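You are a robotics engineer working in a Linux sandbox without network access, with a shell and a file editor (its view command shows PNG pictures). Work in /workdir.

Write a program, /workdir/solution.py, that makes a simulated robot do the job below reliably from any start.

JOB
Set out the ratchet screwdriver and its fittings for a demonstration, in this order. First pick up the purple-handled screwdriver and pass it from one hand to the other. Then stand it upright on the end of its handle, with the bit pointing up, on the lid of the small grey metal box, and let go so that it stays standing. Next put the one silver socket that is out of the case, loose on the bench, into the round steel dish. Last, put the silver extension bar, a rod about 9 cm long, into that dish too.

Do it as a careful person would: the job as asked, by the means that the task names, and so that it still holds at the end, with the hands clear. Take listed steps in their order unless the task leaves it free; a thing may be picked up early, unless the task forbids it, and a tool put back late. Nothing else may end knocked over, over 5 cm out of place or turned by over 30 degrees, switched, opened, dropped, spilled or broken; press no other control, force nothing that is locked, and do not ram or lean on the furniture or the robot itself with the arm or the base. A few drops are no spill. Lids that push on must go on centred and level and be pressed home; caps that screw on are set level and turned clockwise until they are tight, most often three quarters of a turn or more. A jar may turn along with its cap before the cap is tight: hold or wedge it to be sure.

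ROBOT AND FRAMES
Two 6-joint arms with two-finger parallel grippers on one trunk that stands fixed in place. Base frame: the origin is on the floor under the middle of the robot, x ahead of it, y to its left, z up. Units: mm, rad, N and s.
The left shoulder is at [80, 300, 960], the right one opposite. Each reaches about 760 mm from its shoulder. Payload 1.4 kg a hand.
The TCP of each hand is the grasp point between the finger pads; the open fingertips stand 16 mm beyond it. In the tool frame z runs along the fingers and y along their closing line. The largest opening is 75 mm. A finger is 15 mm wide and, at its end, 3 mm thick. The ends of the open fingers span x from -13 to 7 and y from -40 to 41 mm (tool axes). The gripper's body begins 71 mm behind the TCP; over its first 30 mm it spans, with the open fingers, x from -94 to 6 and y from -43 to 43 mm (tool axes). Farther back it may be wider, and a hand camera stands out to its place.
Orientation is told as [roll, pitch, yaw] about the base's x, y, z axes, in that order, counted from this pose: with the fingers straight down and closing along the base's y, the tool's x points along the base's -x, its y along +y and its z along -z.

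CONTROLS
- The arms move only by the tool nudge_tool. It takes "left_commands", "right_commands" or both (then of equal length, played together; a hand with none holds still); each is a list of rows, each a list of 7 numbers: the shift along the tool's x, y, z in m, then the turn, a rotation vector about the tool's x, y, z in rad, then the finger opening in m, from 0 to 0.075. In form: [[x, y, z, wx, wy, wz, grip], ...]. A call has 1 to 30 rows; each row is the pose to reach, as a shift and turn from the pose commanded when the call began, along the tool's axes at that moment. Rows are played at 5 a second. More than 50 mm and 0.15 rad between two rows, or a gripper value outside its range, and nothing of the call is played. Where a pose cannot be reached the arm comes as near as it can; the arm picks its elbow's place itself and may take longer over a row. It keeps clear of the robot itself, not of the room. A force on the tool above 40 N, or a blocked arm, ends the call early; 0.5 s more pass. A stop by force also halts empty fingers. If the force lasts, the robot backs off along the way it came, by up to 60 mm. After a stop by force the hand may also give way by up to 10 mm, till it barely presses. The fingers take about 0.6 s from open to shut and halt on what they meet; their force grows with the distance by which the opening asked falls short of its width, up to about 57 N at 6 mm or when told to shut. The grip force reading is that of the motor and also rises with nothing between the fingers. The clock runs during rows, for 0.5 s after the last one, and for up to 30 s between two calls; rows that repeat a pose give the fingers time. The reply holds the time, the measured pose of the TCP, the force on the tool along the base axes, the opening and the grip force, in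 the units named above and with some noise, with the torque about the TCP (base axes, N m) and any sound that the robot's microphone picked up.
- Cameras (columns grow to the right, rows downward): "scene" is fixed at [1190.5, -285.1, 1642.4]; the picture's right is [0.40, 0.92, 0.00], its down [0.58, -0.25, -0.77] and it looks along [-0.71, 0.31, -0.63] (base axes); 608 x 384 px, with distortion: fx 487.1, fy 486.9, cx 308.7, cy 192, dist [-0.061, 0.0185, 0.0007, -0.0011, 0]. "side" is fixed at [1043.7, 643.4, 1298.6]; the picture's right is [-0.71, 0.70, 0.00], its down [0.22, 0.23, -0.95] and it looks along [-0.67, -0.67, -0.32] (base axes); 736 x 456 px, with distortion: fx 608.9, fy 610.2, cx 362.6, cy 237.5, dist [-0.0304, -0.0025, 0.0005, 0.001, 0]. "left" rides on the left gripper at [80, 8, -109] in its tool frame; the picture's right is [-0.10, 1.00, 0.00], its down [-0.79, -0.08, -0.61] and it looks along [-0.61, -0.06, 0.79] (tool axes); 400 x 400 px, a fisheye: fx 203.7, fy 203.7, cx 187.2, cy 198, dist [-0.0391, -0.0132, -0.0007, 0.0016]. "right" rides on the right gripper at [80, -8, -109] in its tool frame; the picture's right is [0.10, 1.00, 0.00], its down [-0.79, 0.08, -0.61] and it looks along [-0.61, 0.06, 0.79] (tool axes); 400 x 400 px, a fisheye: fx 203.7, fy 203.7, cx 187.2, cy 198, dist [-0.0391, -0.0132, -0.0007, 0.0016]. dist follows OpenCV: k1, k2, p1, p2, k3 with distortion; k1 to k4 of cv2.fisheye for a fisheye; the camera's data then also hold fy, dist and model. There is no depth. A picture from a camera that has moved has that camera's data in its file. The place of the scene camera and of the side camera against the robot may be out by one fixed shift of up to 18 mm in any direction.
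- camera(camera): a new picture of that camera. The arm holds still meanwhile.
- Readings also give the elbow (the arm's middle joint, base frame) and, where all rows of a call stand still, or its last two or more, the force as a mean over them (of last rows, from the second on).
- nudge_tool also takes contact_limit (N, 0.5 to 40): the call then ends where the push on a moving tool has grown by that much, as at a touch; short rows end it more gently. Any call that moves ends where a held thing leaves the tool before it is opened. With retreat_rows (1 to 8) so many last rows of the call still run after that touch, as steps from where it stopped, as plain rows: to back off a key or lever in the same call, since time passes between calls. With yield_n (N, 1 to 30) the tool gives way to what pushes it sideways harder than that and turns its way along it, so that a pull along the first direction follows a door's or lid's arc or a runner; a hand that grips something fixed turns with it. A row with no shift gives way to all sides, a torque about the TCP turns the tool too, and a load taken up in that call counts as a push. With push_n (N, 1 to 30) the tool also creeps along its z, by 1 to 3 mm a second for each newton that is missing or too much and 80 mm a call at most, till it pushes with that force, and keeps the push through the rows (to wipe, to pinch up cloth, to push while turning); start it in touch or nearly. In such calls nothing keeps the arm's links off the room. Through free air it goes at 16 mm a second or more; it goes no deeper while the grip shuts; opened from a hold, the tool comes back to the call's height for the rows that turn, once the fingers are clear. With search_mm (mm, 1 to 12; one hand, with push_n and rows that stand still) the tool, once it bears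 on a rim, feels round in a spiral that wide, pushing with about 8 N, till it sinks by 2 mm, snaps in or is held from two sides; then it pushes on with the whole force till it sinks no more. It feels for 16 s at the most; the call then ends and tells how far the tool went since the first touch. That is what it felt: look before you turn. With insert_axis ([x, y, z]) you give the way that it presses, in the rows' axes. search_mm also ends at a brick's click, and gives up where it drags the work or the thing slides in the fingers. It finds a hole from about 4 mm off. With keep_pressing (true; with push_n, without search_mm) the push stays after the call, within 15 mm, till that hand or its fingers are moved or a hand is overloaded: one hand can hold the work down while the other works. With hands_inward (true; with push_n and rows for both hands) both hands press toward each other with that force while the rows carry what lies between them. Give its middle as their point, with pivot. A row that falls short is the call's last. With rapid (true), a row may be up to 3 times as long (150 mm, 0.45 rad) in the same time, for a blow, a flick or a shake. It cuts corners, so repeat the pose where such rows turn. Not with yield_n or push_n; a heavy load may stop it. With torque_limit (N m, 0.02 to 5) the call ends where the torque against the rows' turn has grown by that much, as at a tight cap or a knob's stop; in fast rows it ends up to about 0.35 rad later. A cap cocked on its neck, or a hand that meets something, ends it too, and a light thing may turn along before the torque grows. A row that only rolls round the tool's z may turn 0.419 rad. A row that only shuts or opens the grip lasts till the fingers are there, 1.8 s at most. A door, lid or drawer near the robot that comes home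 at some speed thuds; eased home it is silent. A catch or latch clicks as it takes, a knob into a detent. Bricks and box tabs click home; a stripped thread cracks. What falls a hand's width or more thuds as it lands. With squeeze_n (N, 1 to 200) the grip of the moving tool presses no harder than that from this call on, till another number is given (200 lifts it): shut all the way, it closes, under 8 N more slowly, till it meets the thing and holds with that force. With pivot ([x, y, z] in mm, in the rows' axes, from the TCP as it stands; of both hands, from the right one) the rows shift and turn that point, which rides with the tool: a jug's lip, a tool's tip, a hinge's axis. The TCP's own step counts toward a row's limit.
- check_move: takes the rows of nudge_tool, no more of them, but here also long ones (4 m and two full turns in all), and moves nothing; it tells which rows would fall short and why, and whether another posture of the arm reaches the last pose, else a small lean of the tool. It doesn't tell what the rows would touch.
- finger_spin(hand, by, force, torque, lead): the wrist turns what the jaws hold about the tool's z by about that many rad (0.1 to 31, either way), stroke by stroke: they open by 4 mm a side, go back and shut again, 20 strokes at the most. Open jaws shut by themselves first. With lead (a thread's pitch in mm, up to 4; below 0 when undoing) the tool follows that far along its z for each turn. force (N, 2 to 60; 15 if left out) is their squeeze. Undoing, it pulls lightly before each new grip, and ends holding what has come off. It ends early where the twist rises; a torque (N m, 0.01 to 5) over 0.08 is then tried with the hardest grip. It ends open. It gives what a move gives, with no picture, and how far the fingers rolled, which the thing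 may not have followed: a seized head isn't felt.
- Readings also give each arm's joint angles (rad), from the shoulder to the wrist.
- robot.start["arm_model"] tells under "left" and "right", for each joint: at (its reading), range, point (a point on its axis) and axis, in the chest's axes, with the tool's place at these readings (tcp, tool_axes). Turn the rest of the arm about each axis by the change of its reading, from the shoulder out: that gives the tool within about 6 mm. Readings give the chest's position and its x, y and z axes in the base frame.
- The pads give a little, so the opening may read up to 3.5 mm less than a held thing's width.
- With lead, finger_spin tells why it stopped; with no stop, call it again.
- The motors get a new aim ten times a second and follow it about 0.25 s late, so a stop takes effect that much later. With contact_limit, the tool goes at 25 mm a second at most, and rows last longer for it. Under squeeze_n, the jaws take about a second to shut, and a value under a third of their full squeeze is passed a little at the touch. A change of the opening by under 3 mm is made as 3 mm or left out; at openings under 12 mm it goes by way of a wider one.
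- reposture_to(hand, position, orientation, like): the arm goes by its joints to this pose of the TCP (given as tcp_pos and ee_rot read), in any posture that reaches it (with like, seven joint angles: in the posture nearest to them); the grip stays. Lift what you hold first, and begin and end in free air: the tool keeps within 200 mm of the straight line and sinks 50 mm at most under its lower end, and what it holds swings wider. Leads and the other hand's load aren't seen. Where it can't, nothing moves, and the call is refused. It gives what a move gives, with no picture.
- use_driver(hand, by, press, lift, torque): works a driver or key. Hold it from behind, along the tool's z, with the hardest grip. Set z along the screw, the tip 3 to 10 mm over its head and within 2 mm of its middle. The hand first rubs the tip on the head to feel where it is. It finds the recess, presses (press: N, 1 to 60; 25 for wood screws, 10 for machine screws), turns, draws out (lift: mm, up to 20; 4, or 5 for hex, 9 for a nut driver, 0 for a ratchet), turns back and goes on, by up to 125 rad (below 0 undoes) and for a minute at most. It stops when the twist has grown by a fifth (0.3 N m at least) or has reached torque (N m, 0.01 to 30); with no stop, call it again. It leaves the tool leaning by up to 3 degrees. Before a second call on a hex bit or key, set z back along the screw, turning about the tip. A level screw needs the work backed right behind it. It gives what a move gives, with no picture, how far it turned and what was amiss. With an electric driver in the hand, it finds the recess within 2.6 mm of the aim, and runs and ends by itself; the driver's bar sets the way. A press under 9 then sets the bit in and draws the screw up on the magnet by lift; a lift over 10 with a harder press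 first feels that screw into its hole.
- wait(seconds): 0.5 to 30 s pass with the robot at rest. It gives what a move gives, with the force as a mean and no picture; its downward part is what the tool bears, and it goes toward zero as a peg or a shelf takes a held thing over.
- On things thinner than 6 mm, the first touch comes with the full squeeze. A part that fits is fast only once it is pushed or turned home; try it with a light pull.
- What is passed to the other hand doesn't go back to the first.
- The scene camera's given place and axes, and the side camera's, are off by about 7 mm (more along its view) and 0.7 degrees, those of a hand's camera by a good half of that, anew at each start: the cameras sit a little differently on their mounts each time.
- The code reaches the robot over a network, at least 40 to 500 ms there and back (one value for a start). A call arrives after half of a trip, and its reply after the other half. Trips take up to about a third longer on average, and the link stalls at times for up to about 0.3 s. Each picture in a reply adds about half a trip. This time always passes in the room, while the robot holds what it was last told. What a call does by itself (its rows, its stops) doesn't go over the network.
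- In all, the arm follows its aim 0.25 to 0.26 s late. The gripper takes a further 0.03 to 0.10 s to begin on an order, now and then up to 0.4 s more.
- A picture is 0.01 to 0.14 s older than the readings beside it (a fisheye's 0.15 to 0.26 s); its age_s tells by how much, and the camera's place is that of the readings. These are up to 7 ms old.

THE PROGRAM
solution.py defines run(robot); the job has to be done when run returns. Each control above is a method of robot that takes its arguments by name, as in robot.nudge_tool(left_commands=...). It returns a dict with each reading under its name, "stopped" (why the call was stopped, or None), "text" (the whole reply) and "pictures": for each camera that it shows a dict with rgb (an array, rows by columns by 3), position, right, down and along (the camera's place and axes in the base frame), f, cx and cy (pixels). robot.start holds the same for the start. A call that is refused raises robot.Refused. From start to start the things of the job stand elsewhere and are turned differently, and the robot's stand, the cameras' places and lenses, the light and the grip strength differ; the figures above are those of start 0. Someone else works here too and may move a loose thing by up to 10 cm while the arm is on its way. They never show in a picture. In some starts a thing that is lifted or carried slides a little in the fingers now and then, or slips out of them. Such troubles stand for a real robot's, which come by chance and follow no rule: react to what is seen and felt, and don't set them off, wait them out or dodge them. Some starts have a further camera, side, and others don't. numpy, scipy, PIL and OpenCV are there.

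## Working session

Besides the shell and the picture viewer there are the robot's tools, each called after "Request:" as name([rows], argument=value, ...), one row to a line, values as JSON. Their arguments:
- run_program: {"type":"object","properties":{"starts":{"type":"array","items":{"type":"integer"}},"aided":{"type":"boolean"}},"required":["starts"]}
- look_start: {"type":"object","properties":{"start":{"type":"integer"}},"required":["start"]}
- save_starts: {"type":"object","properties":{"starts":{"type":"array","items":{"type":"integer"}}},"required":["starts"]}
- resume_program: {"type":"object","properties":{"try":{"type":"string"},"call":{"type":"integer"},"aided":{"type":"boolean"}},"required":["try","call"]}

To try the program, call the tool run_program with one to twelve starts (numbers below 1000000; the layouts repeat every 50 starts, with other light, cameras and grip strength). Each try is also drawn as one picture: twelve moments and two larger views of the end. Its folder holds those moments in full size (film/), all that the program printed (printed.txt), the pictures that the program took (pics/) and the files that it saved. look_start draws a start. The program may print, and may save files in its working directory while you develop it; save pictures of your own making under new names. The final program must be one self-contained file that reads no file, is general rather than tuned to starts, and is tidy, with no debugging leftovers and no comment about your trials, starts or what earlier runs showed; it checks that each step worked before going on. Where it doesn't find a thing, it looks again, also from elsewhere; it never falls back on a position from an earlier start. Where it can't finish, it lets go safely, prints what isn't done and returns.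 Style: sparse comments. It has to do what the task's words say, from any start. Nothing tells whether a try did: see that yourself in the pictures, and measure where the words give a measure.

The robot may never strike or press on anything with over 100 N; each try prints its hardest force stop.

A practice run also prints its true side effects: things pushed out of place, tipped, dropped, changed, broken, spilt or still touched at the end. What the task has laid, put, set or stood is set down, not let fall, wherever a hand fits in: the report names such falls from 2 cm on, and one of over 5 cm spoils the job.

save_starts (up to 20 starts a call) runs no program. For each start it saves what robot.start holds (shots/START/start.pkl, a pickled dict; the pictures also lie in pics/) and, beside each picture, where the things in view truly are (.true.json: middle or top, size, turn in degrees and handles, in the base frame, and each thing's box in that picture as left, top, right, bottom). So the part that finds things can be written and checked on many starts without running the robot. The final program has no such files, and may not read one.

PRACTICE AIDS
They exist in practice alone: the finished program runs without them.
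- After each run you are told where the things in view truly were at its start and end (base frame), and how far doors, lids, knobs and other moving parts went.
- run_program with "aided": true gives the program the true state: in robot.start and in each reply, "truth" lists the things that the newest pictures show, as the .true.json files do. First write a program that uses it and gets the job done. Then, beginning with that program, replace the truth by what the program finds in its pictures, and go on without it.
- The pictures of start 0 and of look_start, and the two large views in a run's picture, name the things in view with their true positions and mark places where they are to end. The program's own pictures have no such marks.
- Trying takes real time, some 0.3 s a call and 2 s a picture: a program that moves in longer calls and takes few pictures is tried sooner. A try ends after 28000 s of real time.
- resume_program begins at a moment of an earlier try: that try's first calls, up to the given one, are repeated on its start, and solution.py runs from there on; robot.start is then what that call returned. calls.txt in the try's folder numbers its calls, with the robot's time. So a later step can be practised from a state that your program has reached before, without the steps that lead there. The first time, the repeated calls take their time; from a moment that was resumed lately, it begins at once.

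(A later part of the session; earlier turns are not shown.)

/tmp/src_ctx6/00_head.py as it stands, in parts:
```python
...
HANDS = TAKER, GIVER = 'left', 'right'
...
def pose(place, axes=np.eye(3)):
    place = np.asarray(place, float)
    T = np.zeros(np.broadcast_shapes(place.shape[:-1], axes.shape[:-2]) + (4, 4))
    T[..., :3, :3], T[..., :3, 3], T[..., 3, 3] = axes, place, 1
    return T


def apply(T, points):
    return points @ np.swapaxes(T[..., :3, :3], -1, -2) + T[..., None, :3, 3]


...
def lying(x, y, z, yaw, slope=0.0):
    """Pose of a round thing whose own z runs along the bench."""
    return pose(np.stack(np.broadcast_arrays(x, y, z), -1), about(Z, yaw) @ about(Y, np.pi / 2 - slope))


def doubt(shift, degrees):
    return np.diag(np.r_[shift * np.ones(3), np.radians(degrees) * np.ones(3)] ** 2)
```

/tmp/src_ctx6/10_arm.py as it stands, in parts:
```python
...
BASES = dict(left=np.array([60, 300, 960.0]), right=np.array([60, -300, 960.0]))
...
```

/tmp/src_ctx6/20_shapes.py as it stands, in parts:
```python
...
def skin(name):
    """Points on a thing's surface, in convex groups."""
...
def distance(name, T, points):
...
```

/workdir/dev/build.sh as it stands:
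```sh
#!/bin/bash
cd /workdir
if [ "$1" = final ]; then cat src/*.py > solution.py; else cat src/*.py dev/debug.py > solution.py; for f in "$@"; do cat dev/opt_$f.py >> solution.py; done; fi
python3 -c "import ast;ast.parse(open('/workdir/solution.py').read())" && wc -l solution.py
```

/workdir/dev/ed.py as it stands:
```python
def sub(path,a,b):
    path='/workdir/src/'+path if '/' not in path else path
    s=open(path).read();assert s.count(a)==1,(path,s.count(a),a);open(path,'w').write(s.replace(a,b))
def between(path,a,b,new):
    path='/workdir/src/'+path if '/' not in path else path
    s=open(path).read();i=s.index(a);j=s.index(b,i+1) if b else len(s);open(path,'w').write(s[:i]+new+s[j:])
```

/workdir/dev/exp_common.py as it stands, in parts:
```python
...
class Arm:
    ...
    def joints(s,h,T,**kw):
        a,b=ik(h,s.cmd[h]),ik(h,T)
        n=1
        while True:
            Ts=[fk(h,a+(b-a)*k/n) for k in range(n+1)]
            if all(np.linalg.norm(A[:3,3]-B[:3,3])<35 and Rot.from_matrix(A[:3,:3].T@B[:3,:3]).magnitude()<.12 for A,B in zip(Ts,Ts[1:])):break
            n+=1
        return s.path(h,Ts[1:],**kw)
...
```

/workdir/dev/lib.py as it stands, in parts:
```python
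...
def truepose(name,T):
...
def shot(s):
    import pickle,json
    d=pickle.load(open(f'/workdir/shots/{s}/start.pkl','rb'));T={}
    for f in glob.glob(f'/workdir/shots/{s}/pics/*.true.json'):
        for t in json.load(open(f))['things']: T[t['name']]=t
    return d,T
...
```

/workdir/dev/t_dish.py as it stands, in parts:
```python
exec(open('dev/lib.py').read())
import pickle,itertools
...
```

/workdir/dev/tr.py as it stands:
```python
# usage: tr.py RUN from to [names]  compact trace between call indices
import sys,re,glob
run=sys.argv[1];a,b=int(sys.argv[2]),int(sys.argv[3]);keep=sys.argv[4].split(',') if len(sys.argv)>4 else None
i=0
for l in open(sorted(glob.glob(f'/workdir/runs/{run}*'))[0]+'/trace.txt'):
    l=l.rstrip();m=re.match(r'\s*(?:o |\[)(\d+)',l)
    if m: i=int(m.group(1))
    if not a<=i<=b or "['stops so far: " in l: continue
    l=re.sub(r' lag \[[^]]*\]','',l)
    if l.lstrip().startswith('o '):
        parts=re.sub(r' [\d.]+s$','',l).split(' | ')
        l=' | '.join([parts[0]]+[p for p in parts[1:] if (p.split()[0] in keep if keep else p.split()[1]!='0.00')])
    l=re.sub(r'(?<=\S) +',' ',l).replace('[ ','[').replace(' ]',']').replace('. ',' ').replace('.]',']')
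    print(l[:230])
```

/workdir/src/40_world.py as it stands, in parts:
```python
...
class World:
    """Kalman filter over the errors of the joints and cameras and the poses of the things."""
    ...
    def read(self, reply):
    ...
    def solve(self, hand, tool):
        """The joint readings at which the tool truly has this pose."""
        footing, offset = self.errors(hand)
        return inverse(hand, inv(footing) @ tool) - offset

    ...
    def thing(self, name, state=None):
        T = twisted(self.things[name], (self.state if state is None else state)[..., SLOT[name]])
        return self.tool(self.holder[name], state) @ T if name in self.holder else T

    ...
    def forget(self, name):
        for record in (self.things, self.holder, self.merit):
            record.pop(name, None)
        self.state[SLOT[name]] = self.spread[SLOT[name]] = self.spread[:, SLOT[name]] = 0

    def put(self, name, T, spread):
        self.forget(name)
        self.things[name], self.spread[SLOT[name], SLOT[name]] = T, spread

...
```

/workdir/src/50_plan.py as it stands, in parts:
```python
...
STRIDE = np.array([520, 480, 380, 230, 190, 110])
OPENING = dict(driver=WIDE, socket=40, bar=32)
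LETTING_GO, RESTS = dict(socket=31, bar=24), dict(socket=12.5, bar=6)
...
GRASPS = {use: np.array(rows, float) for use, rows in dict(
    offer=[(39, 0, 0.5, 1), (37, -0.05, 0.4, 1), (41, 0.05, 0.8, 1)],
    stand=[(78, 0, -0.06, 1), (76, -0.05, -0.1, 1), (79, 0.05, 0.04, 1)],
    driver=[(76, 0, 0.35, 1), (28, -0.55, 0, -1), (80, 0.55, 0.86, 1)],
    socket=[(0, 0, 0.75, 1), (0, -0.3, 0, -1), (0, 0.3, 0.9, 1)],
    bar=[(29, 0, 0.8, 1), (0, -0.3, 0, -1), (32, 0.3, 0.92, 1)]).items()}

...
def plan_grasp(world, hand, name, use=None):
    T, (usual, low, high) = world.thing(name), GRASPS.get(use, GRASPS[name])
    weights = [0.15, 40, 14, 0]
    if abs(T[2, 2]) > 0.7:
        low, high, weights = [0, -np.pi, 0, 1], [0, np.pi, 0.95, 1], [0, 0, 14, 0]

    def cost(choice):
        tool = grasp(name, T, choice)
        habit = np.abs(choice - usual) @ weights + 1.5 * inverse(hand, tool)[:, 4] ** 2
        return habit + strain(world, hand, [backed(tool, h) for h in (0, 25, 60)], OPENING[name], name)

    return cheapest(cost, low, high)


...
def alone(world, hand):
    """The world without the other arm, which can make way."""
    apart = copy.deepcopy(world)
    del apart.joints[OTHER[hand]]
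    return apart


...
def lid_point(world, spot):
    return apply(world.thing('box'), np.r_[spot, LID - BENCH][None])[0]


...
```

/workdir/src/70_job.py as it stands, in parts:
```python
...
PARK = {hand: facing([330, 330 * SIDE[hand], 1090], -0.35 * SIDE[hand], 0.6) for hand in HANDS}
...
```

```bash
cd /workdir; cat > dev/t_cover.py <<'EOF'
# share of random bar poses that some hand can grasp; usage: t_cover.py opening swerve along [n]
exec(open('dev/lib.py').read())
OPENING['bar']=float(sys.argv[1]);GRASPS['bar'][1:,1]=[-float(sys.argv[2]),float(sys.argv[2])];GRASPS['bar'][2,0]=float(sys.argv[3])
rng=np.random.default_rng(0);bad=[];N=0
for s in range(0,30):
    d,T=shot(s);w=World();w.read(d)
    for h in HANDS: w.joints[h]=w.solve(h,PARK[h])
    for n in ('box','dish'): w.put(n,truepose(n,T),doubt(1,1))
    w.put('driver',pose(lid_point(w,(0,0))),doubt(1,1));b=truepose('bar',T)[:3,3]
    for k in range(4):
        r,a=100*rng.uniform()**.5,rng.uniform(0,7);P=lying(b[0]+r*np.cos(a),b[1]+r*np.sin(a),905.8,rng.uniform(0,7),-.03)
        pts=apply(P,np.vstack(skin('bar')))
        if min(distance(n,w.thing(n),pts).min() for n in('box','dish'))<3: continue
        w.put('bar',P,doubt(1,1));N+=1
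        hs=sorted(HANDS,key=lambda h:np.linalg.norm(P[:3,3]-BASES[h]))
        if all(plan_grasp(alone(w,h),h,'bar')[1]>=100 for h in hs):
            bad.append((s,*P[:2,3].round(),round(np.degrees(np.arctan2(P[1,2],P[0,2])%np.pi)),round(np.hypot(*(P[:2,3]-BASES[hs[0]][:2]))),round(distance('dish',w.thing('dish'),pts).min())))
        w.forget('bar')
print(sys.argv[1:],len(bad),'of',N);print([tuple(map(int,b)) for b in bad])
EOF
export OMP_NUM_THREADS=1; (python3 dev/t_cover.py 32 0.3 32; python3 dev/t_cover.py 32 0.8 38) > /tmp/a1.txt & (python3 dev/t_cover.py 40 0.8 38; python3 dev/t_cover.py 48 1.0 38) > /tmp/a2.txt; wait; cat /tmp/a1.txt /tmp/a2.txt
```

```text
['32', '0.3', '32'] 24 of 118
[(1, 664, 3, 113, 673, 169), (7, 651, -78, 105, 631, 248), (7, 691, 51, 112, 678, 120), (7, 709, 27, 6, 704, 184), (7, 701, 32, 24, 695, 169), (8, 712, -103, 107, 681, 69), (10, 606, 104, 97, 580, 83), (11, 679, -103, 71, 649, 114), (12, 688, 37, 17, 681, 114), (12, 597, 107, 102, 570, 152), (13, 684, -82, 131, 660, 45), (14, 702, -72, 88, 681, 123), (14, 720, 0, 120, 725, 68), (16, 700, -16, 130, 700, 49), (17, 694, -70, 158, 674, 116), (19, 574, 46, 105, 573, 123), (20, 662, -100, 141, 635, 177), (21, 685, -127, 141, 649, 184), (21, 667, -106, 90, 637, 149), (22, 706, 4, 56, 711, 202), (23, 585, -45, 128, 584, 66), (28, 698, 37, 106, 690, 56), (29, 603, -52, 99, 597, 59), (29, 603, 11, 107, 615, 3)]
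['32', '0.8', '38'] 7 of 118
[(7, 651, -78, 105, 631, 248), (7, 691, 51, 112, 678, 120), (8, 712, -103, 107, 681, 69), (14, 702, -72, 88, 681, 123), (14, 720, 0, 120, 725, 68), (16, 700, -16, 130, 700, 49), (22, 706, 4, 56, 711, 202)]
['40', '0.8', '38'] 7 of 118
[(7, 651, -78, 105, 631, 248), (7, 691, 51, 112, 678, 120), (8, 712, -103, 107, 681, 69), (14, 702, -72, 88, 681, 123), (14, 720, 0, 120, 725, 68), (16, 700, -16, 130, 700, 49), (22, 706, 4, 56, 711, 202)]
['48', '1.0', '38'] 6 of 118
[(7, 691, 51, 112, 678, 120), (8, 712, -103, 107, 681, 69), (14, 702, -72, 88, 681, 123), (14, 720, 0, 120, 725, 68), (16, 700, -16, 130, 700, 49), (22, 706, 4, 56, 711, 202)]
```

```bash
cd /workdir; cat > /tmp/e.py <<'EOF'
exec(open('dev/ed.py').read())
P='src/50_plan.py'
sub(P,"""    socket=[(0, 0, 0.75, 1), (0, -0.3, 0, -1), (0, 0.3, 0.9, 1)],
    bar=[(29, 0, 0.8, 1), (0, -0.3, 0, -1), (32, 0.3, 0.92, 1)]).items()}""",
"""    socket=[(0, 0, 0.75, 1), (0, -0.7, 0, -1), (0, 0.7, 0.9, 1)],
    bar=[(29, 0, 0.8, 1), (0, -0.8, 0, -1), (37, 0.8, 0.92, 1)]).items()}""")
sub(P,"socket=40, bar=32)","socket=40, bar=36)")
sub(P,"weights = [0.15, 40, 14, 0]","weights = [0.25, 40, 14, 0]")
EOF
python3 /tmp/e.py; python3 dev/tr.py 021_start108 95 150 socket,bar | grep -v -E "slide|plan_view" | cut -c1-150 | head -80
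```

```text
  o 95 scene | socket 0.64 [1.1 1.2 -0]
  o 96 side | socket 0.53 [1.3 0.4 -0.2]
  o 97 left | socket 0.00 [1.3 0.5 -0.2]
  o 98 right | socket 0.73 [1.1 0.4 -0.3]
 [98 t173] find socket
  o 99 scene | socket 0.64 [1 0.5 -0.3]
  o 100 side | socket 0.54 [1.1 0.4 -0.4]
 * plan_stow 7.1 left True
 [100 t173] pick left socket dish
   clasp left 40 -> 40.3
  * plan_grasp [0 -0.33 0.66 1] 1.6
   travel left x2 to [531 32 984] err [1.2 -2.7 8.9] [-0.7 -1.7 0.1] w 40.3 F [-4 3 -0]
  o 104 left | bar 0.64 [0.6 1.3 -0.2] | socket 0.00 [1 0.4 -0.4]
Trouble: the socket is not seen where it was.
[104 t188] clear
  clasp left 40 -> 40.3
  travel left x1 to [330 330 1090] err [-0.8 -2.1 -1.7] [-0.3 1.1 -0.1] w 40.3 F [1 -1 -2]
[107 t199] stow socket
 [107 t199] stowed socket
  [107 t199] dish_pictures
   o 108 scene
   o 109 side
  * novelty 0.001
  * novelty 0.002
  o 110 scene | socket 0.64 [1.1 1.2 -0]
  o 111 side | socket 0.54 [1.3 0.5 -0.2]
  o 112 left | socket 0.00 [1.3 0.5 -0.2]
  o 113 right | socket 0.73 [1.1 0.6 -0.2]
 [113 t199] find socket
  o 114 scene | socket 0.64 [1 0.6 -0.3]
  o 115 side | socket 0.55 [1 0.5 -0.4]
 * plan_stow 5.5 left True
 [115 t199] pick left socket dish
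   clasp left 40 -> 40.3
  * plan_grasp [0 -0.32 0.66 1] 1.6
   travel left x2 to [531 32 984] err [2.8 -0.3 11.4] [-0.9 -1.9 0.4] w 40.3 F [0 -1 2]
  o 119 left | bar 0.75 [0.5 1.3 -0.1] | socket 0.00 [1 0.5 -0.4]
  o 120 scene | bar 0.58 [0.5 1.3 -0.1] | socket 0.61 [0.9 0.5 -0.4]
  o 121 side | bar 0.58 [0.5 1.4 -0.1] | socket 0.55 [0.9 0.5 -0.5]
  o 124 left | bar 0.63 [0.4 1.4 -0.1] | socket 0.00 [0.9 0.5 -0.5]
  o 125 scene | bar 0.57 [0.5 1.4 -0.1] | socket 0.47 [0.8 0.4 -0.5]
  o 126 side | bar 0.54 [0.4 1.5 -0] | socket 0.52 [0.7 0.4 -0.5]
  o 128 left | bar 0.63 [0.3 1.4 -0.1] | socket 0.00 [0.8 0.4 -0.5]
  o 129 scene | bar 0.59 [0.3 1.4 -0.1] | socket 0.00 [0.7 0.4 -0.5]
  o 130 side | bar 0.55 [0.3 1.5 -0.1] | socket 0.50 [0.7 0.4 -0.4]
  [131 t223] seize left socket dish
    clasp left 0 -> 16.5
  o 135 left | bar 0.61 [0.2 1.5 -0.1] | socket 0.83 [2.1 -0.5 -0.6]
 [135 t228] deliver left socket
  [135 t228] recall dish
   o 136 scene
   o 137 side
  * plan_release [-0.65 0.99 0.12 -6.23 27.42 2.53] 8.1
   travel left x2 to [680 123 987] err [-1.7 -1.3 15.5] [0.1 -1.4 0.5] w 16.5 F [-2 1 -0]
  o 140 scene | bar 0.69 [0.3 1.6 -0] | socket 0.00 [3.7 -2.8 0.7]
  o 141 side | bar 0.52 [0.3 1.7 -0] | socket 0.00 [3.7 -2.8 0.7]
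  o 142 right | bar 0.88 [0.3 1.5 -0.1] | socket 0.00 [3.7 -2.8 0.7]
  o 143 left | bar 0.79 [0.3 1.6 -0.1] | socket 0.00 [3.9 -2.3 0.4]
  * plan_release [-0.59 1 0.29 5.98 37.26 4.23] 7.5
   travel left x1 to [697 128 968] err [-1.4 -1.4 2.9] [-0.7 0.3 -0.4] w 16.5 F [-1 0 1]
  o 146 left | bar 0.78 [0.3 1.6 -0.1] | socket 0.00 [3.6 -2.5 0.2]
  [147 t250] release left socket
    clasp left 31 -> 30.5
 [149 t254] stowed socket
  [149 t254] dish_pictures
    travel left x1 to [330 330 1090] err [-1 0.8 9.2] [0.5 -2.4 -0.2] w 30.5 F [2 0 2]
```

```bash
cd /workdir; OMP_NUM_THREADS=1 python3 dev/pts.py socket 50 3 021_start108:104,124,128,143,146,135
```

```text
(no output)
```

View /tmp/show.png

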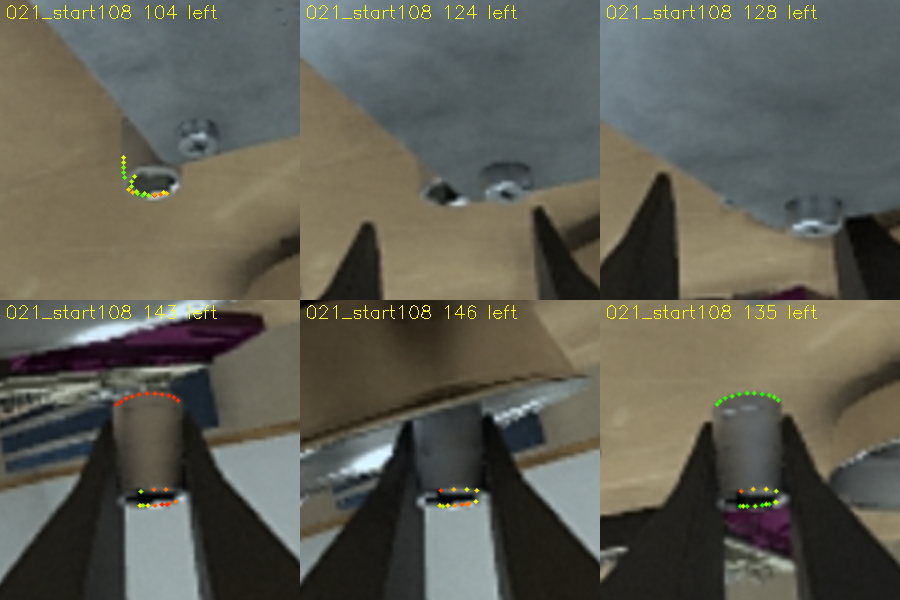

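```bash
cd /workdir; dev/build.sh
```

```text
1733 solution.py
```

Request:
run_program(starts=[103,113,114,115,116,117,118,119,120,121,123,124], aided=true)

```text
start 103: the program ran to its end; ended at 260 s after 154 calls; force stops 0; side effects: none; picture: runs/022_start103/film.png
truly, at the start (base frame, mm): ratchet screwdriver middle [452.0, -400.0, 916.0], turned -90.0 degrees; box cover plate middle [480.0, 100.0, 941.0], turned -90.0 degrees; thirteen millimetre socket middle [403.0, -86.0, 912.0], turned -156.0 degrees; steel parts dish middle [790.0, 57.0, 921.0], turned 133.0 degrees; extension bar middle [624.0, -119.0, 906.0], turned -90.0 degrees; front cover screw middle [452.0, 148.0, 941.0], turned -90.0 degrees; die-cast box middle [480.0, 100.0, 920.0], turned -90.0 degrees; ratchet collar middle [513.0, -400.0, 917.0], turned to -0.0 degrees (shut -24.0, open 24.0); magnetic bit holder middle [560.0, -400.0, 919.0], turned to -0.0 degrees (shut 0.0, open 360.0); back cover screw middle [508.0, 52.0, 941.0], turned -90.0 degrees; cross-head bit middle [606.0, -400.0, 920.0], turned -90.0 degrees
truly, at the end (base frame, mm): ratchet screwdriver middle [481.0, 99.0, 997.0], turned -6.0 degrees; box cover plate middle [480.0, 100.0, 941.0], turned -90.0 degrees; thirteen millimetre socket middle [770.0, 88.0, 926.0], turned -157.0 degrees; steel parts dish middle [796.0, 59.0, 921.0], turned 134.0 degrees; extension bar middle [763.0, 39.0, 934.0], turned -54.0 degrees; front cover screw middle [452.0, 148.0, 941.0], turned -90.0 degrees; magnetic bit holder middle [481.0, 99.0, 1105.0], turned to 0.0 degrees (shut 0.0, open 360.0); ratchet collar middle [481.0, 99.0, 1057.0], turned to 0.0 degrees (shut -24.0, open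 24.0); cross-head bit middle [481.0, 99.0, 1151.0], turned -6.0 degrees; die-cast box middle [480.0, 100.0, 920.0], turned -90.0 degrees
truly, parts that move: ratchet collar turns from -24 (shut) to 24 (open) degrees: -0 at the start, -0 to -0 on the way, 0 at the end; magnetic bit holder turns from 0 (shut) to 360 (open) degrees: -0 at the start, -0 to -0 on the way, 0 at the end; clear bit cover turns from 0 (shut) to 200 (open) degrees: 200 at the start, 200 to 200 on the way, 200 at the end; purple case lid turns from 0 (shut) to 191 (open) degrees: 190.6 at the start, 190.6 to 190.6 on the way, 190.6 at the end

calls 155 t 257.1

start 113: the program ran to its end; ended at 276 s after 159 calls; force stops 0; side effects: extension bar was let fall 2 cm into its place; picture: runs/022_start113/film.png
truly, at the start (base frame, mm): ratchet screwdriver middle [452.0, -400.0, 916.0], turned -90.0 degrees; box cover plate middle [480.0, 100.0, 941.0], turned -90.0 degrees; thirteen millimetre socket middle [501.0, -161.0, 912.0], turned 84.0 degrees; steel parts dish middle [733.0, 40.0, 921.0], turned 111.0 degrees; extension bar middle [624.0, -119.0, 906.0], turned -90.0 degrees; front cover screw middle [452.0, 148.0, 941.0], turned -90.0 degrees; die-cast box middle [480.0, 100.0, 920.0], turned -90.0 degrees; ratchet collar middle [513.0, -400.0, 917.0], turned to -0.0 degrees (shut -24.0, open 24.0); magnetic bit holder middle [560.0, -400.0, 919.0], turned to -0.0 degrees (shut 0.0, open 360.0); back cover screw middle [508.0, 52.0, 941.0], turned -90.0 degrees; cross-head bit middle [606.0, -400.0, 920.0], turned -90.0 degrees
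truly, at the end (base frame, mm): ratchet screwdriver middle [481.0, 99.0, 997.0], turned -2.0 degrees; box cover plate middle [480.0, 100.0, 941.0], turned -90.0 degrees; thirteen millimetre socket middle [725.0, 78.0, 926.0], turned 93.0 degrees; steel parts dish middle [733.0, 40.0, 921.0], turned 111.0 degrees; extension bar middle [725.0, 63.0, 920.0], turned -85.0 degrees; front cover screw middle [452.0, 148.0, 941.0], turned -90.0 degrees; magnetic bit holder middle [481.0, 99.0, 1105.0], turned to 0.0 degrees (shut 0.0, open 360.0); ratchet collar middle [481.0, 99.0, 1057.0], turned to 0.0 degrees (shut -24.0, open 24.0); cross-head bit middle [481.0, 99.0, 1151.0], turned -2.0 degrees; die-cast box middle [480.0, 100.0, 920.0], turned -90.0 degrees; back cover screw middle [508.0, 52.0, 941.0], turned -90.0 degrees
truly, parts that move: ratchet collar turns from -24 (shut) to 24 (open) degrees: -0 at the start, -0 to -0 on the way, 0 at the end; magnetic bit holder turns from 0 (shut) to 360 (open) degrees: -0 at the start, -0 to -0 on the way, 0 at the end; clear bit cover turns from 0 (shut) to 200 (open) degrees: 200 at the start, 200 to 200 on the way, 200 at the end; purple case lid turns from 0 (shut) to 191 (open) degrees: 190.6 at the start, 190.6 to 190.6 on the way, 190.6 at the end

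calls 160 t 273.1

start 114: the program ran to its end; ended at 294 s after 163 calls; force stops 0; side effects: extension bar was let fall 3 cm into its place; picture: runs/022_start114/film.png
truly, at the start (base frame, mm): ratchet screwdriver middle [452.0, -300.0, 916.0], turned -90.0 degrees; box cover plate middle [480.0, 200.0, 941.0], turned -90.0 degrees; thirteen millimetre socket middle [496.0, 112.0, 912.0], turned -96.0 degrees; steel parts dish middle [791.0, 145.0, 921.0], turned 133.0 degrees; extension bar middle [624.0, -19.0, 906.0], turned -90.0 degrees; front cover screw middle [452.0, 248.0, 941.0], turned -90.0 degrees; die-cast box middle [480.0, 200.0, 920.0], turned -90.0 degrees; ratchet collar middle [513.0, -300.0, 917.0], turned to -0.0 degrees (shut -24.0, open 24.0); magnetic bit holder middle [560.0, -300.0, 919.0], turned to -0.0 degrees (shut 0.0, open 360.0); back cover screw middle [508.0, 152.0, 941.0], turned -90.0 degrees; cross-head bit middle [606.0, -300.0, 920.0], turned -90.0 degrees
truly, at the end (base frame, mm): ratchet screwdriver middle [481.0, 198.0, 997.0], turned -2.0 degrees; box cover plate middle [480.0, 200.0, 941.0], turned -90.0 degrees; thirteen millimetre socket middle [755.0, 177.0, 926.0], turned -151.0 degrees; steel parts dish middle [791.0, 145.0, 921.0], turned 133.0 degrees; extension bar middle [787.0, 147.0, 920.0], turned 113.0 degrees; magnetic bit holder middle [481.0, 198.0, 1105.0], turned to -0.0 degrees (shut 0.0, open 360.0); ratchet collar middle [481.0, 198.0, 1057.0], turned to -0.0 degrees (shut -24.0, open 24.0); cross-head bit middle [481.0, 198.0, 1151.0], turned -2.0 degrees; front cover screw middle [452.0, 248.0, 941.0], turned -90.0 degrees; die-cast box middle [480.0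, 200.0, 920.0], turned -90.0 degrees; back cover screw middle [508.0, 152.0, 941.0], turned -90.0 degrees
truly, parts that move: ratchet collar turns from -24 (shut) to 24 (open) degrees: -0 at the start, -0 to -0 on the way, -0 at the end; magnetic bit holder turns from 0 (shut) to 360 (open) degrees: -0 at the start, -0 to -0 on the way, -0 at the end; clear bit cover turns from 0 (shut) to 200 (open) degrees: 200 at the start, 200 to 200 on the way, 200 at the end; purple case lid turns from 0 (shut) to 191 (open) degrees: 190.6 at the start, 190.6 to 190.6 on the way, 190.6 at the end

calls 164 t 291.2

start 115: the program ran to its end; ended at 299 s after 165 calls; force stops 0; side effects: none; picture: runs/022_start115/film.png
truly, at the start (base frame, mm): ratchet screwdriver middle [402.0, -300.0, 916.0], turned -90.0 degrees; box cover plate middle [430.0, 200.0, 941.0], turned -90.0 degrees; thirteen millimetre socket middle [487.0, -94.0, 912.0], turned -36.0 degrees; steel parts dish middle [645.0, 115.0, 921.0], turned -162.0 degrees; extension bar middle [574.0, -19.0, 906.0], turned -90.0 degrees; front cover screw middle [402.0, 248.0, 941.0], turned -90.0 degrees; die-cast box middle [430.0, 200.0, 920.0], turned -90.0 degrees; back cover screw middle [458.0, 152.0, 941.0], turned -90.0 degrees; ratchet collar middle [463.0, -300.0, 917.0], turned to -0.0 degrees (shut -24.0, open 24.0); magnetic bit holder middle [510.0, -300.0, 919.0], turned to -0.0 degrees (shut 0.0, open 360.0); cross-head bit middle [556.0, -300.0, 920.0], turned -90.0 degrees
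truly, at the end (base frame, mm): ratchet screwdriver middle [432.0, 199.0, 997.0], turned -26.0 degrees; box cover plate middle [430.0, 200.0, 941.0], turned -90.0 degrees; thirteen millimetre socket middle [641.0, 84.0, 926.0], turned 22.0 degrees; steel parts dish middle [645.0, 115.0, 921.0], turned -162.0 degrees; extension bar middle [642.0, 117.0, 920.0], turned -70.0 degrees; magnetic bit holder middle [432.0, 199.0, 1105.0], turned to -0.0 degrees (shut 0.0, open 360.0); ratchet collar middle [432.0, 199.0, 1057.0], turned to 0.0 degrees (shut -24.0, open 24.0); cross-head bit middle [432.0, 199.0, 1151.0], turned -26.0 degrees; front cover screw middle [402.0, 248.0, 941.0], turned -90.0 degrees; die-cast box middle [430.0, 200.0, 920.0], turned -90.0 degrees; back cover screw middle [458.0, 152.0, 941.0], turned -90.0 degrees
truly, parts that move: ratchet collar turns from -24 (shut) to 24 (open) degrees: -0 at the start, -0 to -0 on the way, 0 at the end; magnetic bit holder turns from 0 (shut) to 360 (open) degrees: -0 at the start, -0 to -0 on the way, -0 at the end; clear bit cover turns from 0 (shut) to 200 (open) degrees: 200 at the start, 200 to 200 on the way, 200 at the end; purple case lid turns from 0 (shut) to 191 (open) degrees: 190.6 at the start, 190.6 to 190.6 on the way, 190.6 at the end

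calls 166 t 295.4

start 116: the program ran to its end; ended at 286 s after 159 calls; force stops 0; side effects: none; picture: runs/022_start116/film.png
truly, at the start (base frame, mm): ratchet screwdriver middle [452.0, -300.0, 916.0], turned -90.0 degrees; box cover plate middle [480.0, 200.0, 941.0], turned -90.0 degrees; thirteen millimetre socket middle [580.0, 84.0, 912.0], turned -47.0 degrees; steel parts dish middle [723.0, 129.0, 921.0], turned 168.0 degrees; extension bar middle [624.0, -19.0, 906.0], turned -90.0 degrees; front cover screw middle [452.0, 248.0, 941.0], turned -90.0 degrees; die-cast box middle [480.0, 200.0, 920.0], turned -90.0 degrees; ratchet collar middle [513.0, -300.0, 917.0], turned to -0.0 degrees (shut -24.0, open 24.0); magnetic bit holder middle [560.0, -300.0, 919.0], turned to -0.0 degrees (shut 0.0, open 360.0); back cover screw middle [508.0, 152.0, 941.0], turned -90.0 degrees; cross-head bit middle [606.0, -300.0, 920.0], turned -90.0 degrees
truly, at the end (base frame, mm): ratchet screwdriver middle [490.0, 225.0, 997.0], turned -1.0 degrees; box cover plate middle [480.0, 200.0, 941.0], turned -90.0 degrees; thirteen millimetre socket middle [703.0, 98.0, 926.0], turned -30.0 degrees; steel parts dish middle [723.0, 129.0, 921.0], turned 168.0 degrees; extension bar middle [733.0, 133.0, 920.0], turned -103.0 degrees; magnetic bit holder middle [490.0, 225.0, 1105.0], turned to -0.0 degrees (shut 0.0, open 360.0); ratchet collar middle [490.0, 225.0, 1057.0], turned to 0.0 degrees (shut -24.0, open 24.0); cross-head bit middle [490.0, 225.0, 1151.0], turned -1.0 degrees; die-cast box middle [480.0, 200.0, 920.0], turned -90.0 degrees; back cover screw middle [508.0, 152.0, 941.0], turned -90.0 degrees
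truly, parts that move: ratchet collar turns from -24 (shut) to 24 (open) degrees: -0 at the start, -0 to -0 on the way, 0 at the end; magnetic bit holder turns from 0 (shut) to 360 (open) degrees: -0 at the start, -0 to -0 on the way, -0 at the end; clear bit cover turns from 0 (shut) to 200 (open) degrees: 200 at the start, 200 to 200 on the way, 200 at the end; purple case lid turns from 0 (shut) to 191 (open) degrees: 190.6 at the start, 190.6 to 190.6 on the way, 190.6 at the end

calls 160 t 283.0

start 117: the program ran to its end; ended at 328 s after 168 calls; force stops 0; side effects: none; picture: runs/022_start117/film.png
truly, at the start (base frame, mm): ratchet screwdriver middle [452.0, -400.0, 916.0], turned -90.0 degrees; box cover plate middle [480.0, 100.0, 941.0], turned -90.0 degrees; thirteen millimetre socket middle [505.0, -128.0, 912.0], turned -168.0 degrees; steel parts dish middle [637.0, 134.0, 921.0], turned -156.0 degrees; extension bar middle [624.0, -119.0, 906.0], turned -90.0 degrees; front cover screw middle [452.0, 148.0, 941.0], turned -90.0 degrees; ratchet collar middle [513.0, -400.0, 917.0], turned to -0.0 degrees (shut -24.0, open 24.0); die-cast box middle [480.0, 100.0, 920.0], turned -90.0 degrees; magnetic bit holder middle [560.0, -400.0, 919.0], turned to -0.0 degrees (shut 0.0, open 360.0); back cover screw middle [508.0, 52.0, 941.0], turned -90.0 degrees; cross-head bit middle [606.0, -400.0, 920.0], turned -90.0 degrees
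truly, at the end (base frame, mm): ratchet screwdriver middle [482.0, 99.0, 997.0], turned -1.0 degrees; box cover plate middle [480.0, 100.0, 941.0], turned -90.0 degrees; thirteen millimetre socket middle [663.0, 168.0, 926.0], turned -173.0 degrees; steel parts dish middle [637.0, 134.0, 921.0], turned -156.0 degrees; extension bar middle [650.0, 117.0, 920.0], turned -47.0 degrees; magnetic bit holder middle [482.0, 99.0, 1105.0], turned to -0.0 degrees (shut 0.0, open 360.0); ratchet collar middle [482.0, 99.0, 1057.0], turned to -0.0 degrees (shut -24.0, open 24.0); cross-head bit middle [482.0, 99.0, 1151.0], turned -1.0 degrees; die-cast box middle [480.0, 100.0, 920.0], turned -90.0 degrees
truly, parts that move: ratchet collar turns from -24 (shut) to 24 (open) degrees: -0 at the start, -0 to -0 on the way, -0 at the end; magnetic bit holder turns from 0 (shut) to 360 (open) degrees: -0 at the start, -0 to -0 on the way, -0 at the end; clear bit cover turns from 0 (shut) to 200 (open) degrees: 200 at the start, 200 to 200 on the way, 200 at the end; purple case lid turns from 0 (shut) to 191 (open) degrees: 190.6 at the start, 190.6 to 190.6 on the way, 190.6 at the end
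Trouble: the socket is seen to lie elsewhere.
calls 169 t 323.8

start 118: the program ran to its end; ended at 328 s after 203 calls; force stops 0; side effects: none; picture: runs/022_start118/film.png
truly, at the start (base frame, mm): ratchet screwdriver middle [452.0, -500.0, 916.0], turned -90.0 degrees; box cover plate middle [480.0, 0.0, 941.0], turned -90.0 degrees; thirteen millimetre socket middle [382.0, -147.0, 912.0], turned -32.0 degrees; steel parts dish middle [728.0, 63.0, 921.0], turned 57.0 degrees; extension bar middle [624.0, -219.0, 906.0], turned -90.0 degrees; ratchet collar middle [513.0, -500.0, 917.0], turned to -0.0 degrees (shut -24.0, open 24.0); magnetic bit holder middle [560.0, -500.0, 919.0], turned to -0.0 degrees (shut 0.0, open 360.0); front cover screw middle [452.0, 48.0, 941.0], turned -90.0 degrees; cross-head bit middle [606.0, -500.0, 920.0], turned -90.0 degrees; die-cast box middle [480.0, 0.0, 920.0], turned -90.0 degrees; back cover screw middle [508.0, -48.0, 941.0], turned -90.0 degrees
truly, at the end (base frame, mm): ratchet screwdriver middle [482.0, -2.0, 997.0], turned -1.0 degrees; box cover plate middle [480.0, 0.0, 941.0], turned -90.0 degrees; thirteen millimetre socket middle [715.0, 100.0, 926.0], turned 4.0 degrees; steel parts dish middle [728.0, 63.0, 921.0], turned 57.0 degrees; extension bar middle [723.0, 56.0, 920.0], turned -104.0 degrees; magnetic bit holder middle [482.0, -2.0, 1105.0], turned to 0.0 degrees (shut 0.0, open 360.0); ratchet collar middle [482.0, -2.0, 1057.0], turned to 0.0 degrees (shut -24.0, open 24.0); cross-head bit middle [482.0, -2.0, 1151.0], turned -1.0 degrees; die-cast box middle [480.0, 0.0, 920.0], turned -90.0 degrees
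truly, parts that move: ratchet collar turns from -24 (shut) to 24 (open) degrees: -0 at the start, -0 to -0 on the way, 0 at the end; magnetic bit holder turns from 0 (shut) to 360 (open) degrees: -0 at the start, -0 to -0 on the way, 0 at the end; clear bit cover turns from 0 (shut) to 200 (open) degrees: 200 at the start, 200 to 200 on the way, 200 at the end; purple case lid turns from 0 (shut) to 191 (open) degrees: 190.6 at the start, 190.6 to 190.6 on the way, 190.6 at the end

calls 204 t 325.9

start 119: the program ran to its end; ended at 301 s after 163 calls; force stops 0; side effects: none; picture: runs/022_start119/film.png
truly, at the start (base frame, mm): ratchet screwdriver middle [452.0, -300.0, 916.0], turned -90.0 degrees; box cover plate middle [480.0, 200.0, 941.0], turned -90.0 degrees; thirteen millimetre socket middle [512.0, -94.0, 912.0], turned 49.0 degrees; steel parts dish middle [736.0, 181.0, 921.0], turned -28.0 degrees; extension bar middle [624.0, -19.0, 906.0], turned -90.0 degrees; front cover screw middle [452.0, 248.0, 941.0], turned -90.0 degrees; die-cast box middle [480.0, 200.0, 920.0], turned -90.0 degrees; ratchet collar middle [513.0, -300.0, 917.0], turned to -0.0 degrees (shut -24.0, open 24.0); back cover screw middle [508.0, 152.0, 941.0], turned -90.0 degrees; magnetic bit holder middle [560.0, -300.0, 919.0], turned to -0.0 degrees (shut 0.0, open 360.0); cross-head bit middle [606.0, -300.0, 920.0], turned -90.0 degrees
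truly, at the end (base frame, mm): ratchet screwdriver middle [471.0, 174.0, 997.0], turned -13.0 degrees; box cover plate middle [480.0, 200.0, 941.0], turned -90.0 degrees; thirteen millimetre socket middle [739.0, 215.0, 926.0], turned 67.0 degrees; steel parts dish middle [736.0, 181.0, 921.0], turned -28.0 degrees; extension bar middle [743.0, 169.0, 920.0], turned -113.0 degrees; magnetic bit holder middle [471.0, 174.0, 1105.0], turned to 0.0 degrees (shut 0.0, open 360.0); ratchet collar middle [471.0, 174.0, 1057.0], turned to 0.0 degrees (shut -24.0, open 24.0); front cover screw middle [452.0, 248.0, 941.0], turned -90.0 degrees; cross-head bit middle [471.0, 174.0, 1151.0], turned -13.0 degrees; die-cast box middle [480.0, 200.0, 920.0], turned -90.0 degrees; back cover screw middle [508.0, 152.0, 941.0], turned -90.0 degrees
truly, parts that move: ratchet collar turns from -24 (shut) to 24 (open) degrees: -0 at the start, -0 to -0 on the way, 0 at the end; magnetic bit holder turns from 0 (shut) to 360 (open) degrees: -0 at the start, -0 to -0 on the way, 0 at the end; clear bit cover turns from 0 (shut) to 200 (open) degrees: 200 at the start, 200 to 200 on the way, 200 at the end; purple case lid turns from 0 (shut) to 191 (open) degrees: 190.6 at the start, 190.6 to 190.6 on the way, 190.6 at the end
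Trouble: the socket is seen to lie elsewhere.
calls 164 t 298.8

start 120: the program ran to its end; ended at 342 s after 197 calls; force stops 0; side effects: none; picture: runs/022_start120/film.png
truly, at the start (base frame, mm): ratchet screwdriver middle [452.0, -400.0, 916.0], turned -90.0 degrees; box cover plate middle [480.0, 100.0, 941.0], turned -90.0 degrees; thirteen millimetre socket middle [475.0, -90.0, 912.0], turned 44.0 degrees; steel parts dish middle [674.0, 174.0, 921.0], turned -130.0 degrees; extension bar middle [624.0, -119.0, 906.0], turned -90.0 degrees; front cover screw middle [452.0, 148.0, 941.0], turned -90.0 degrees; ratchet collar middle [513.0, -400.0, 917.0], turned to -0.0 degrees (shut -24.0, open 24.0); die-cast box middle [480.0, 100.0, 920.0], turned -90.0 degrees; magnetic bit holder middle [560.0, -400.0, 919.0], turned to -0.0 degrees (shut 0.0, open 360.0); back cover screw middle [508.0, 52.0, 941.0], turned -90.0 degrees; cross-head bit middle [606.0, -400.0, 920.0], turned -90.0 degrees
truly, at the end (base frame, mm): ratchet screwdriver middle [481.0, 98.0, 997.0], turned -2.0 degrees; box cover plate middle [480.0, 100.0, 941.0], turned -90.0 degrees; thirteen millimetre socket middle [676.0, 213.0, 926.0], turned 79.0 degrees; steel parts dish middle [674.0, 174.0, 921.0], turned -130.0 degrees; extension bar middle [671.0, 150.0, 920.0], turned -107.0 degrees; front cover screw middle [452.0, 148.0, 941.0], turned -90.0 degrees; magnetic bit holder middle [481.0, 98.0, 1105.0], turned to -0.0 degrees (shut 0.0, open 360.0); ratchet collar middle [481.0, 98.0, 1057.0], turned to -0.0 degrees (shut -24.0, open 24.0); cross-head bit middle [481.0, 98.0, 1151.0], turned -2.0 degrees; die-cast box middle [480.0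, 100.0, 920.0], turned -90.0 degrees; back cover screw middle [508.0, 52.0, 941.0], turned -90.0 degrees
truly, parts that move: ratchet collar turns from -24 (shut) to 24 (open) degrees: -0 at the start, -0 to -0 on the way, -0 at the end; magnetic bit holder turns from 0 (shut) to 360 (open) degrees: -0 at the start, -0 to -0 on the way, -0 at the end; clear bit cover turns from 0 (shut) to 200 (open) degrees: 200 at the start, 200 to 200 on the way, 200 at the end; purple case lid turns from 0 (shut) to 191 (open) degrees: 190.6 at the start, 190.6 to 190.6 on the way, 190.6 at the end

calls 198 t 338.9

start 121: the program ran to its end; ended at 327 s after 163 calls; force stops 0; side effects: none; picture: runs/022_start121/film.png
truly, at the start (base frame, mm): ratchet screwdriver middle [452.0, -350.0, 916.0], turned -90.0 degrees; box cover plate middle [480.0, 150.0, 941.0], turned -90.0 degrees; thirteen millimetre socket middle [411.0, -22.0, 912.0], turned 115.0 degrees; steel parts dish middle [691.0, 155.0, 921.0], turned -134.0 degrees; extension bar middle [624.0, -69.0, 906.0], turned -90.0 degrees; front cover screw middle [452.0, 198.0, 941.0], turned -90.0 degrees; die-cast box middle [480.0, 150.0, 920.0], turned -90.0 degrees; ratchet collar middle [513.0, -350.0, 917.0], turned to -0.0 degrees (shut -24.0, open 24.0); back cover screw middle [508.0, 102.0, 941.0], turned -90.0 degrees; magnetic bit holder middle [560.0, -350.0, 919.0], turned to -0.0 degrees (shut 0.0, open 360.0); cross-head bit middle [606.0, -350.0, 920.0], turned -90.0 degrees
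truly, at the end (base frame, mm): ratchet screwdriver middle [482.0, 149.0, 997.0], turned -5.0 degrees; box cover plate middle [480.0, 150.0, 941.0], turned -90.0 degrees; thirteen millimetre socket middle [701.0, 193.0, 926.0], turned 137.0 degrees; steel parts dish middle [691.0, 155.0, 921.0], turned -134.0 degrees; extension bar middle [694.0, 139.0, 920.0], turned -134.0 degrees; magnetic bit holder middle [482.0, 149.0, 1105.0], turned to 0.0 degrees (shut 0.0, open 360.0); ratchet collar middle [482.0, 149.0, 1057.0], turned to 0.0 degrees (shut -24.0, open 24.0); cross-head bit middle [482.0, 149.0, 1151.0], turned -5.0 degrees; die-cast box middle [480.0, 150.0, 920.0], turned -90.0 degrees
truly, parts that move: ratchet collar turns from -24 (shut) to 24 (open) degrees: -0 at the start, -0 to 0.1 on the way, 0 at the end; magnetic bit holder turns from 0 (shut) to 360 (open) degrees: -0 at the start, -0 to -0 on the way, 0 at the end; clear bit cover turns from 0 (shut) to 200 (open) degrees: 200 at the start, 200 to 200 on the way, 200 at the end; purple case lid turns from 0 (shut) to 191 (open) degrees: 190.6 at the start, 190.6 to 190.6 on the way, 190.6 at the end
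Trouble: the socket is seen to lie elsewhere.
calls 164 t 322.9

start 123: the program ran to its end; ended at 270 s after 161 calls; force stops 0; side effects: none; picture: runs/022_start123/film.png
truly, at the start (base frame, mm): ratchet screwdriver middle [452.0, -400.0, 916.0], turned -90.0 degrees; box cover plate middle [480.0, 100.0, 941.0], turned -90.0 degrees; thirteen millimetre socket middle [389.0, -132.0, 912.0], turned 130.0 degrees; steel parts dish middle [687.0, 52.0, 921.0], turned -172.0 degrees; extension bar middle [624.0, -119.0, 906.0], turned -90.0 degrees; front cover screw middle [452.0, 148.0, 941.0], turned -90.0 degrees; die-cast box middle [480.0, 100.0, 920.0], turned -90.0 degrees; ratchet collar middle [513.0, -400.0, 917.0], turned to -0.0 degrees (shut -24.0, open 24.0); magnetic bit holder middle [560.0, -400.0, 919.0], turned to -0.0 degrees (shut 0.0, open 360.0); back cover screw middle [508.0, 52.0, 941.0], turned -90.0 degrees; cross-head bit middle [606.0, -400.0, 920.0], turned -90.0 degrees
truly, at the end (base frame, mm): ratchet screwdriver middle [480.0, 99.0, 997.0], turned -1.0 degrees; box cover plate middle [480.0, 100.0, 941.0], turned -90.0 degrees; thirteen millimetre socket middle [701.0, 79.0, 926.0], turned 136.0 degrees; steel parts dish middle [687.0, 52.0, 921.0], turned -172.0 degrees; extension bar middle [691.0, 51.0, 920.0], turned -64.0 degrees; magnetic bit holder middle [480.0, 99.0, 1105.0], turned to 0.0 degrees (shut 0.0, open 360.0); ratchet collar middle [480.0, 99.0, 1057.0], turned to 0.0 degrees (shut -24.0, open 24.0); cross-head bit middle [480.0, 99.0, 1151.0], turned -1.0 degrees; die-cast box middle [480.0, 100.0, 920.0], turned -90.0 degrees
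truly, parts that move: ratchet collar turns from -24 (shut) to 24 (open) degrees: -0 at the start, -0 to -0 on the way, 0 at the end; magnetic bit holder turns from 0 (shut) to 360 (open) degrees: -0 at the start, -0 to -0 on the way, 0 at the end; clear bit cover turns from 0 (shut) to 200 (open) degrees: 200 at the start, 200 to 200 on the way, 200 at the end; purple case lid turns from 0 (shut) to 191 (open) degrees: 190.6 at the start, 190.6 to 190.6 on the way, 190.6 at the end
Trouble: the socket is seen to lie elsewhere.
calls 162 t 268.2

start 124: the program ran to its end; ended at 321 s after 196 calls; force stops 1, the hardest at 40 N; side effects: none; picture: runs/022_start124/film.png
truly, at the start (base frame, mm): ratchet screwdriver middle [452.0, -300.0, 916.0], turned -90.0 degrees; box cover plate middle [480.0, 200.0, 941.0], turned -90.0 degrees; thirteen millimetre socket middle [517.0, 111.0, 912.0], turned 170.0 degrees; steel parts dish middle [720.0, 232.0, 921.0], turned -128.0 degrees; extension bar middle [624.0, -19.0, 906.0], turned -90.0 degrees; die-cast box middle [480.0, 200.0, 920.0], turned -90.0 degrees; ratchet collar middle [513.0, -300.0, 917.0], turned to -0.0 degrees (shut -24.0, open 24.0); magnetic bit holder middle [560.0, -300.0, 919.0], turned to -0.0 degrees (shut 0.0, open 360.0); back cover screw middle [508.0, 152.0, 941.0], turned -90.0 degrees; cross-head bit middle [606.0, -300.0, 920.0], turned -90.0 degrees
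truly, at the end (base frame, mm): ratchet screwdriver middle [483.0, 201.0, 997.0], turned -2.0 degrees; box cover plate middle [480.0, 200.0, 941.0], turned -90.0 degrees; thirteen millimetre socket middle [728.0, 270.0, 926.0], turned 126.0 degrees; steel parts dish middle [720.0, 232.0, 921.0], turned -128.0 degrees; extension bar middle [720.0, 235.0, 920.0], turned -106.0 degrees; magnetic bit holder middle [483.0, 201.0, 1105.0], turned to -0.0 degrees (shut 0.0, open 360.0); ratchet collar middle [483.0, 201.0, 1057.0], turned to 0.0 degrees (shut -24.0, open 24.0); cross-head bit middle [483.0, 201.0, 1151.0], turned -2.0 degrees; die-cast box middle [480.0, 200.0, 920.0], turned -90.0 degrees
truly, parts that move: ratchet collar turns from -24 (shut) to 24 (open) degrees: -0 at the start, -0 to -0 on the way, 0 at the end; magnetic bit holder turns from 0 (shut) to 360 (open) degrees: -0 at the start, -0 to -0 on the way, -0 at the end; clear bit cover turns from 0 (shut) to 200 (open) degrees: 200 at the start, 200 to 200 on the way, 200 at the end; purple case lid turns from 0 (shut) to 191 (open) degrees: 190.6 at the start, 190.6 to 190.6 on the way, 190.6 at the end
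Trouble: the left arm was halted: stopped in row 3 (left hand): the force on the tool passed its limit at 40 N (the readings are from after the stop); the commanded pose is now the measured one.
calls 197 t 319.2
```

```bash
cd /workdir; python3 dev/tr.py 022_start103 122 160 bar,dish | cut -c1-170 | head -70; ls runs/022_start103/film
```

```text
  o 125 right | dish 0.57 [0.1 0.7 0] | bar 0.74 [-0.3 0.3 -0.8]
   slide right x1 to [584 -119 927] err [0.5 -1.3 -0.5] [-0.1 -0 -0.1] w 35.9 F [-0 0 2]
  o 127 right | dish 0.00 [-0 0.6 0] | bar 0.68 [-0.4 0.3 -0.8]
   slide right x1 to [587 -119 918] err [-0.6 0.3 0.4] [-0.1 -0.1 -0] w 35.9 F [0 -0 2]
  [128 t222] seize right bar dish
    clasp right 0 -> 10.4
   slide right x2 to [569 -118 978] err [-0.6 -0.1 -0.1] [0.1 0.2 -0] w 10.4 F [2 -0 -1]
  o 132 right | dish 0.75 [-0 0.6 0] | bar 0.00 [-1.6 1.2 0.3]
 [132 t227] deliver right bar
  [132 t227] recall dish
   o 133 scene | dish 0.78 [-0 0.7 0]
   o 134 side | dish 0.85 [-0 0.7 0]
  * plan_release [0.18 1.37 1.11 -12.23 -21.83 36] 54.7
   travel right x1 to [720 42 1011] err [-4 1.6 17.7] [-0.3 -1.2 -0.2] w 10.4 F [-8 -5 -2]
  o 136 scene | dish 0.79 [-0.1 0.8 0] | bar 0.82 [0.2 1.7 1.2]
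  o 137 side | dish 0.85 [-0.1 0.8 0] | bar 0.71 [-0.3 1.3 0.2]
  o 138 left | dish 0.71 [-0.1 0.7 0] | bar 0.00 [-0.3 1.3 0.2]
  o 139 right | dish 0.78 [-0.3 0.6 0] | bar 0.00 [-0.5 1.3 0.2]
  * plan_release [0.21 1.13 1.07 -38.59 -40.68 17.9] 76.7
   travel right x1 to [704 22 975] err [1.8 -1.8 0.3] [0.2 -0.4 -0.6] w 10.4 F [-2 -1 0]
   slide right x1 to [708 23 963] err [0.5 -0.6 1.5] [0.2 0.3 -0.2] w 10.4 F [-5 -2 -1]
  o 142 right | dish 0.78 [-0.2 0.7 0] | bar 0.00 [-0.8 0.8 -0]
   slide right x1 to [714 24 945] err [-1.8 1 10.1] [0.4 -0.3 0.3] w 10.4 F [-9 -4 1]
   slide right x1 to [714 24 945] err [1.3 2.2 9] [0.8 -1.2 0.4] w 10.4 F [-11 -5 2]
   slide right x1 to [714 24 945] err [1.8 2.1 8.8] [0.9 -1.4 0.3] w 10.4 F [-4 -2 3]
  [145 t247] release right bar
    clasp right 24 -> 24.4
   slide right x1 to [695 21 1004] err [2.2 -3.2 -27.5] [-1.1 2.2 -0.2] w 24.4 F [9 3 1]
 [147 t251] stowed bar
  [147 t251] dish_pictures
    travel right x1 to [330 -330 1090] err [-0.7 0.2 5.1] [-0.9 -1 -0.5] w 24.4 F [2 1 1]
   o 149 scene | dish 0.62 [-6.1 -1.3 0]
   o 150 side | dish 0.85 [-5.9 -1.3 0]
  * novelty 0.170
[150 t257] finish
 [150 t257] clear
 o 151 left | dish 0.71 [-6 -1.3 0]
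 o 152 right | dish 0.79 [-5.9 -1.4 0]
 o 153 scene | dish 0.82 [-5.8 -1.3 0]
 o 154 side | dish 0.84 [-5.6 -1.3 0]
Done.
00_0s.png
01_22s.png
02_39s.png
03_69s.png
04_88s.png
05_113s.png
06_134s.png
07_159s.png
08_189s.png
09_212s.png
10_234s.png
11_260s.png
```

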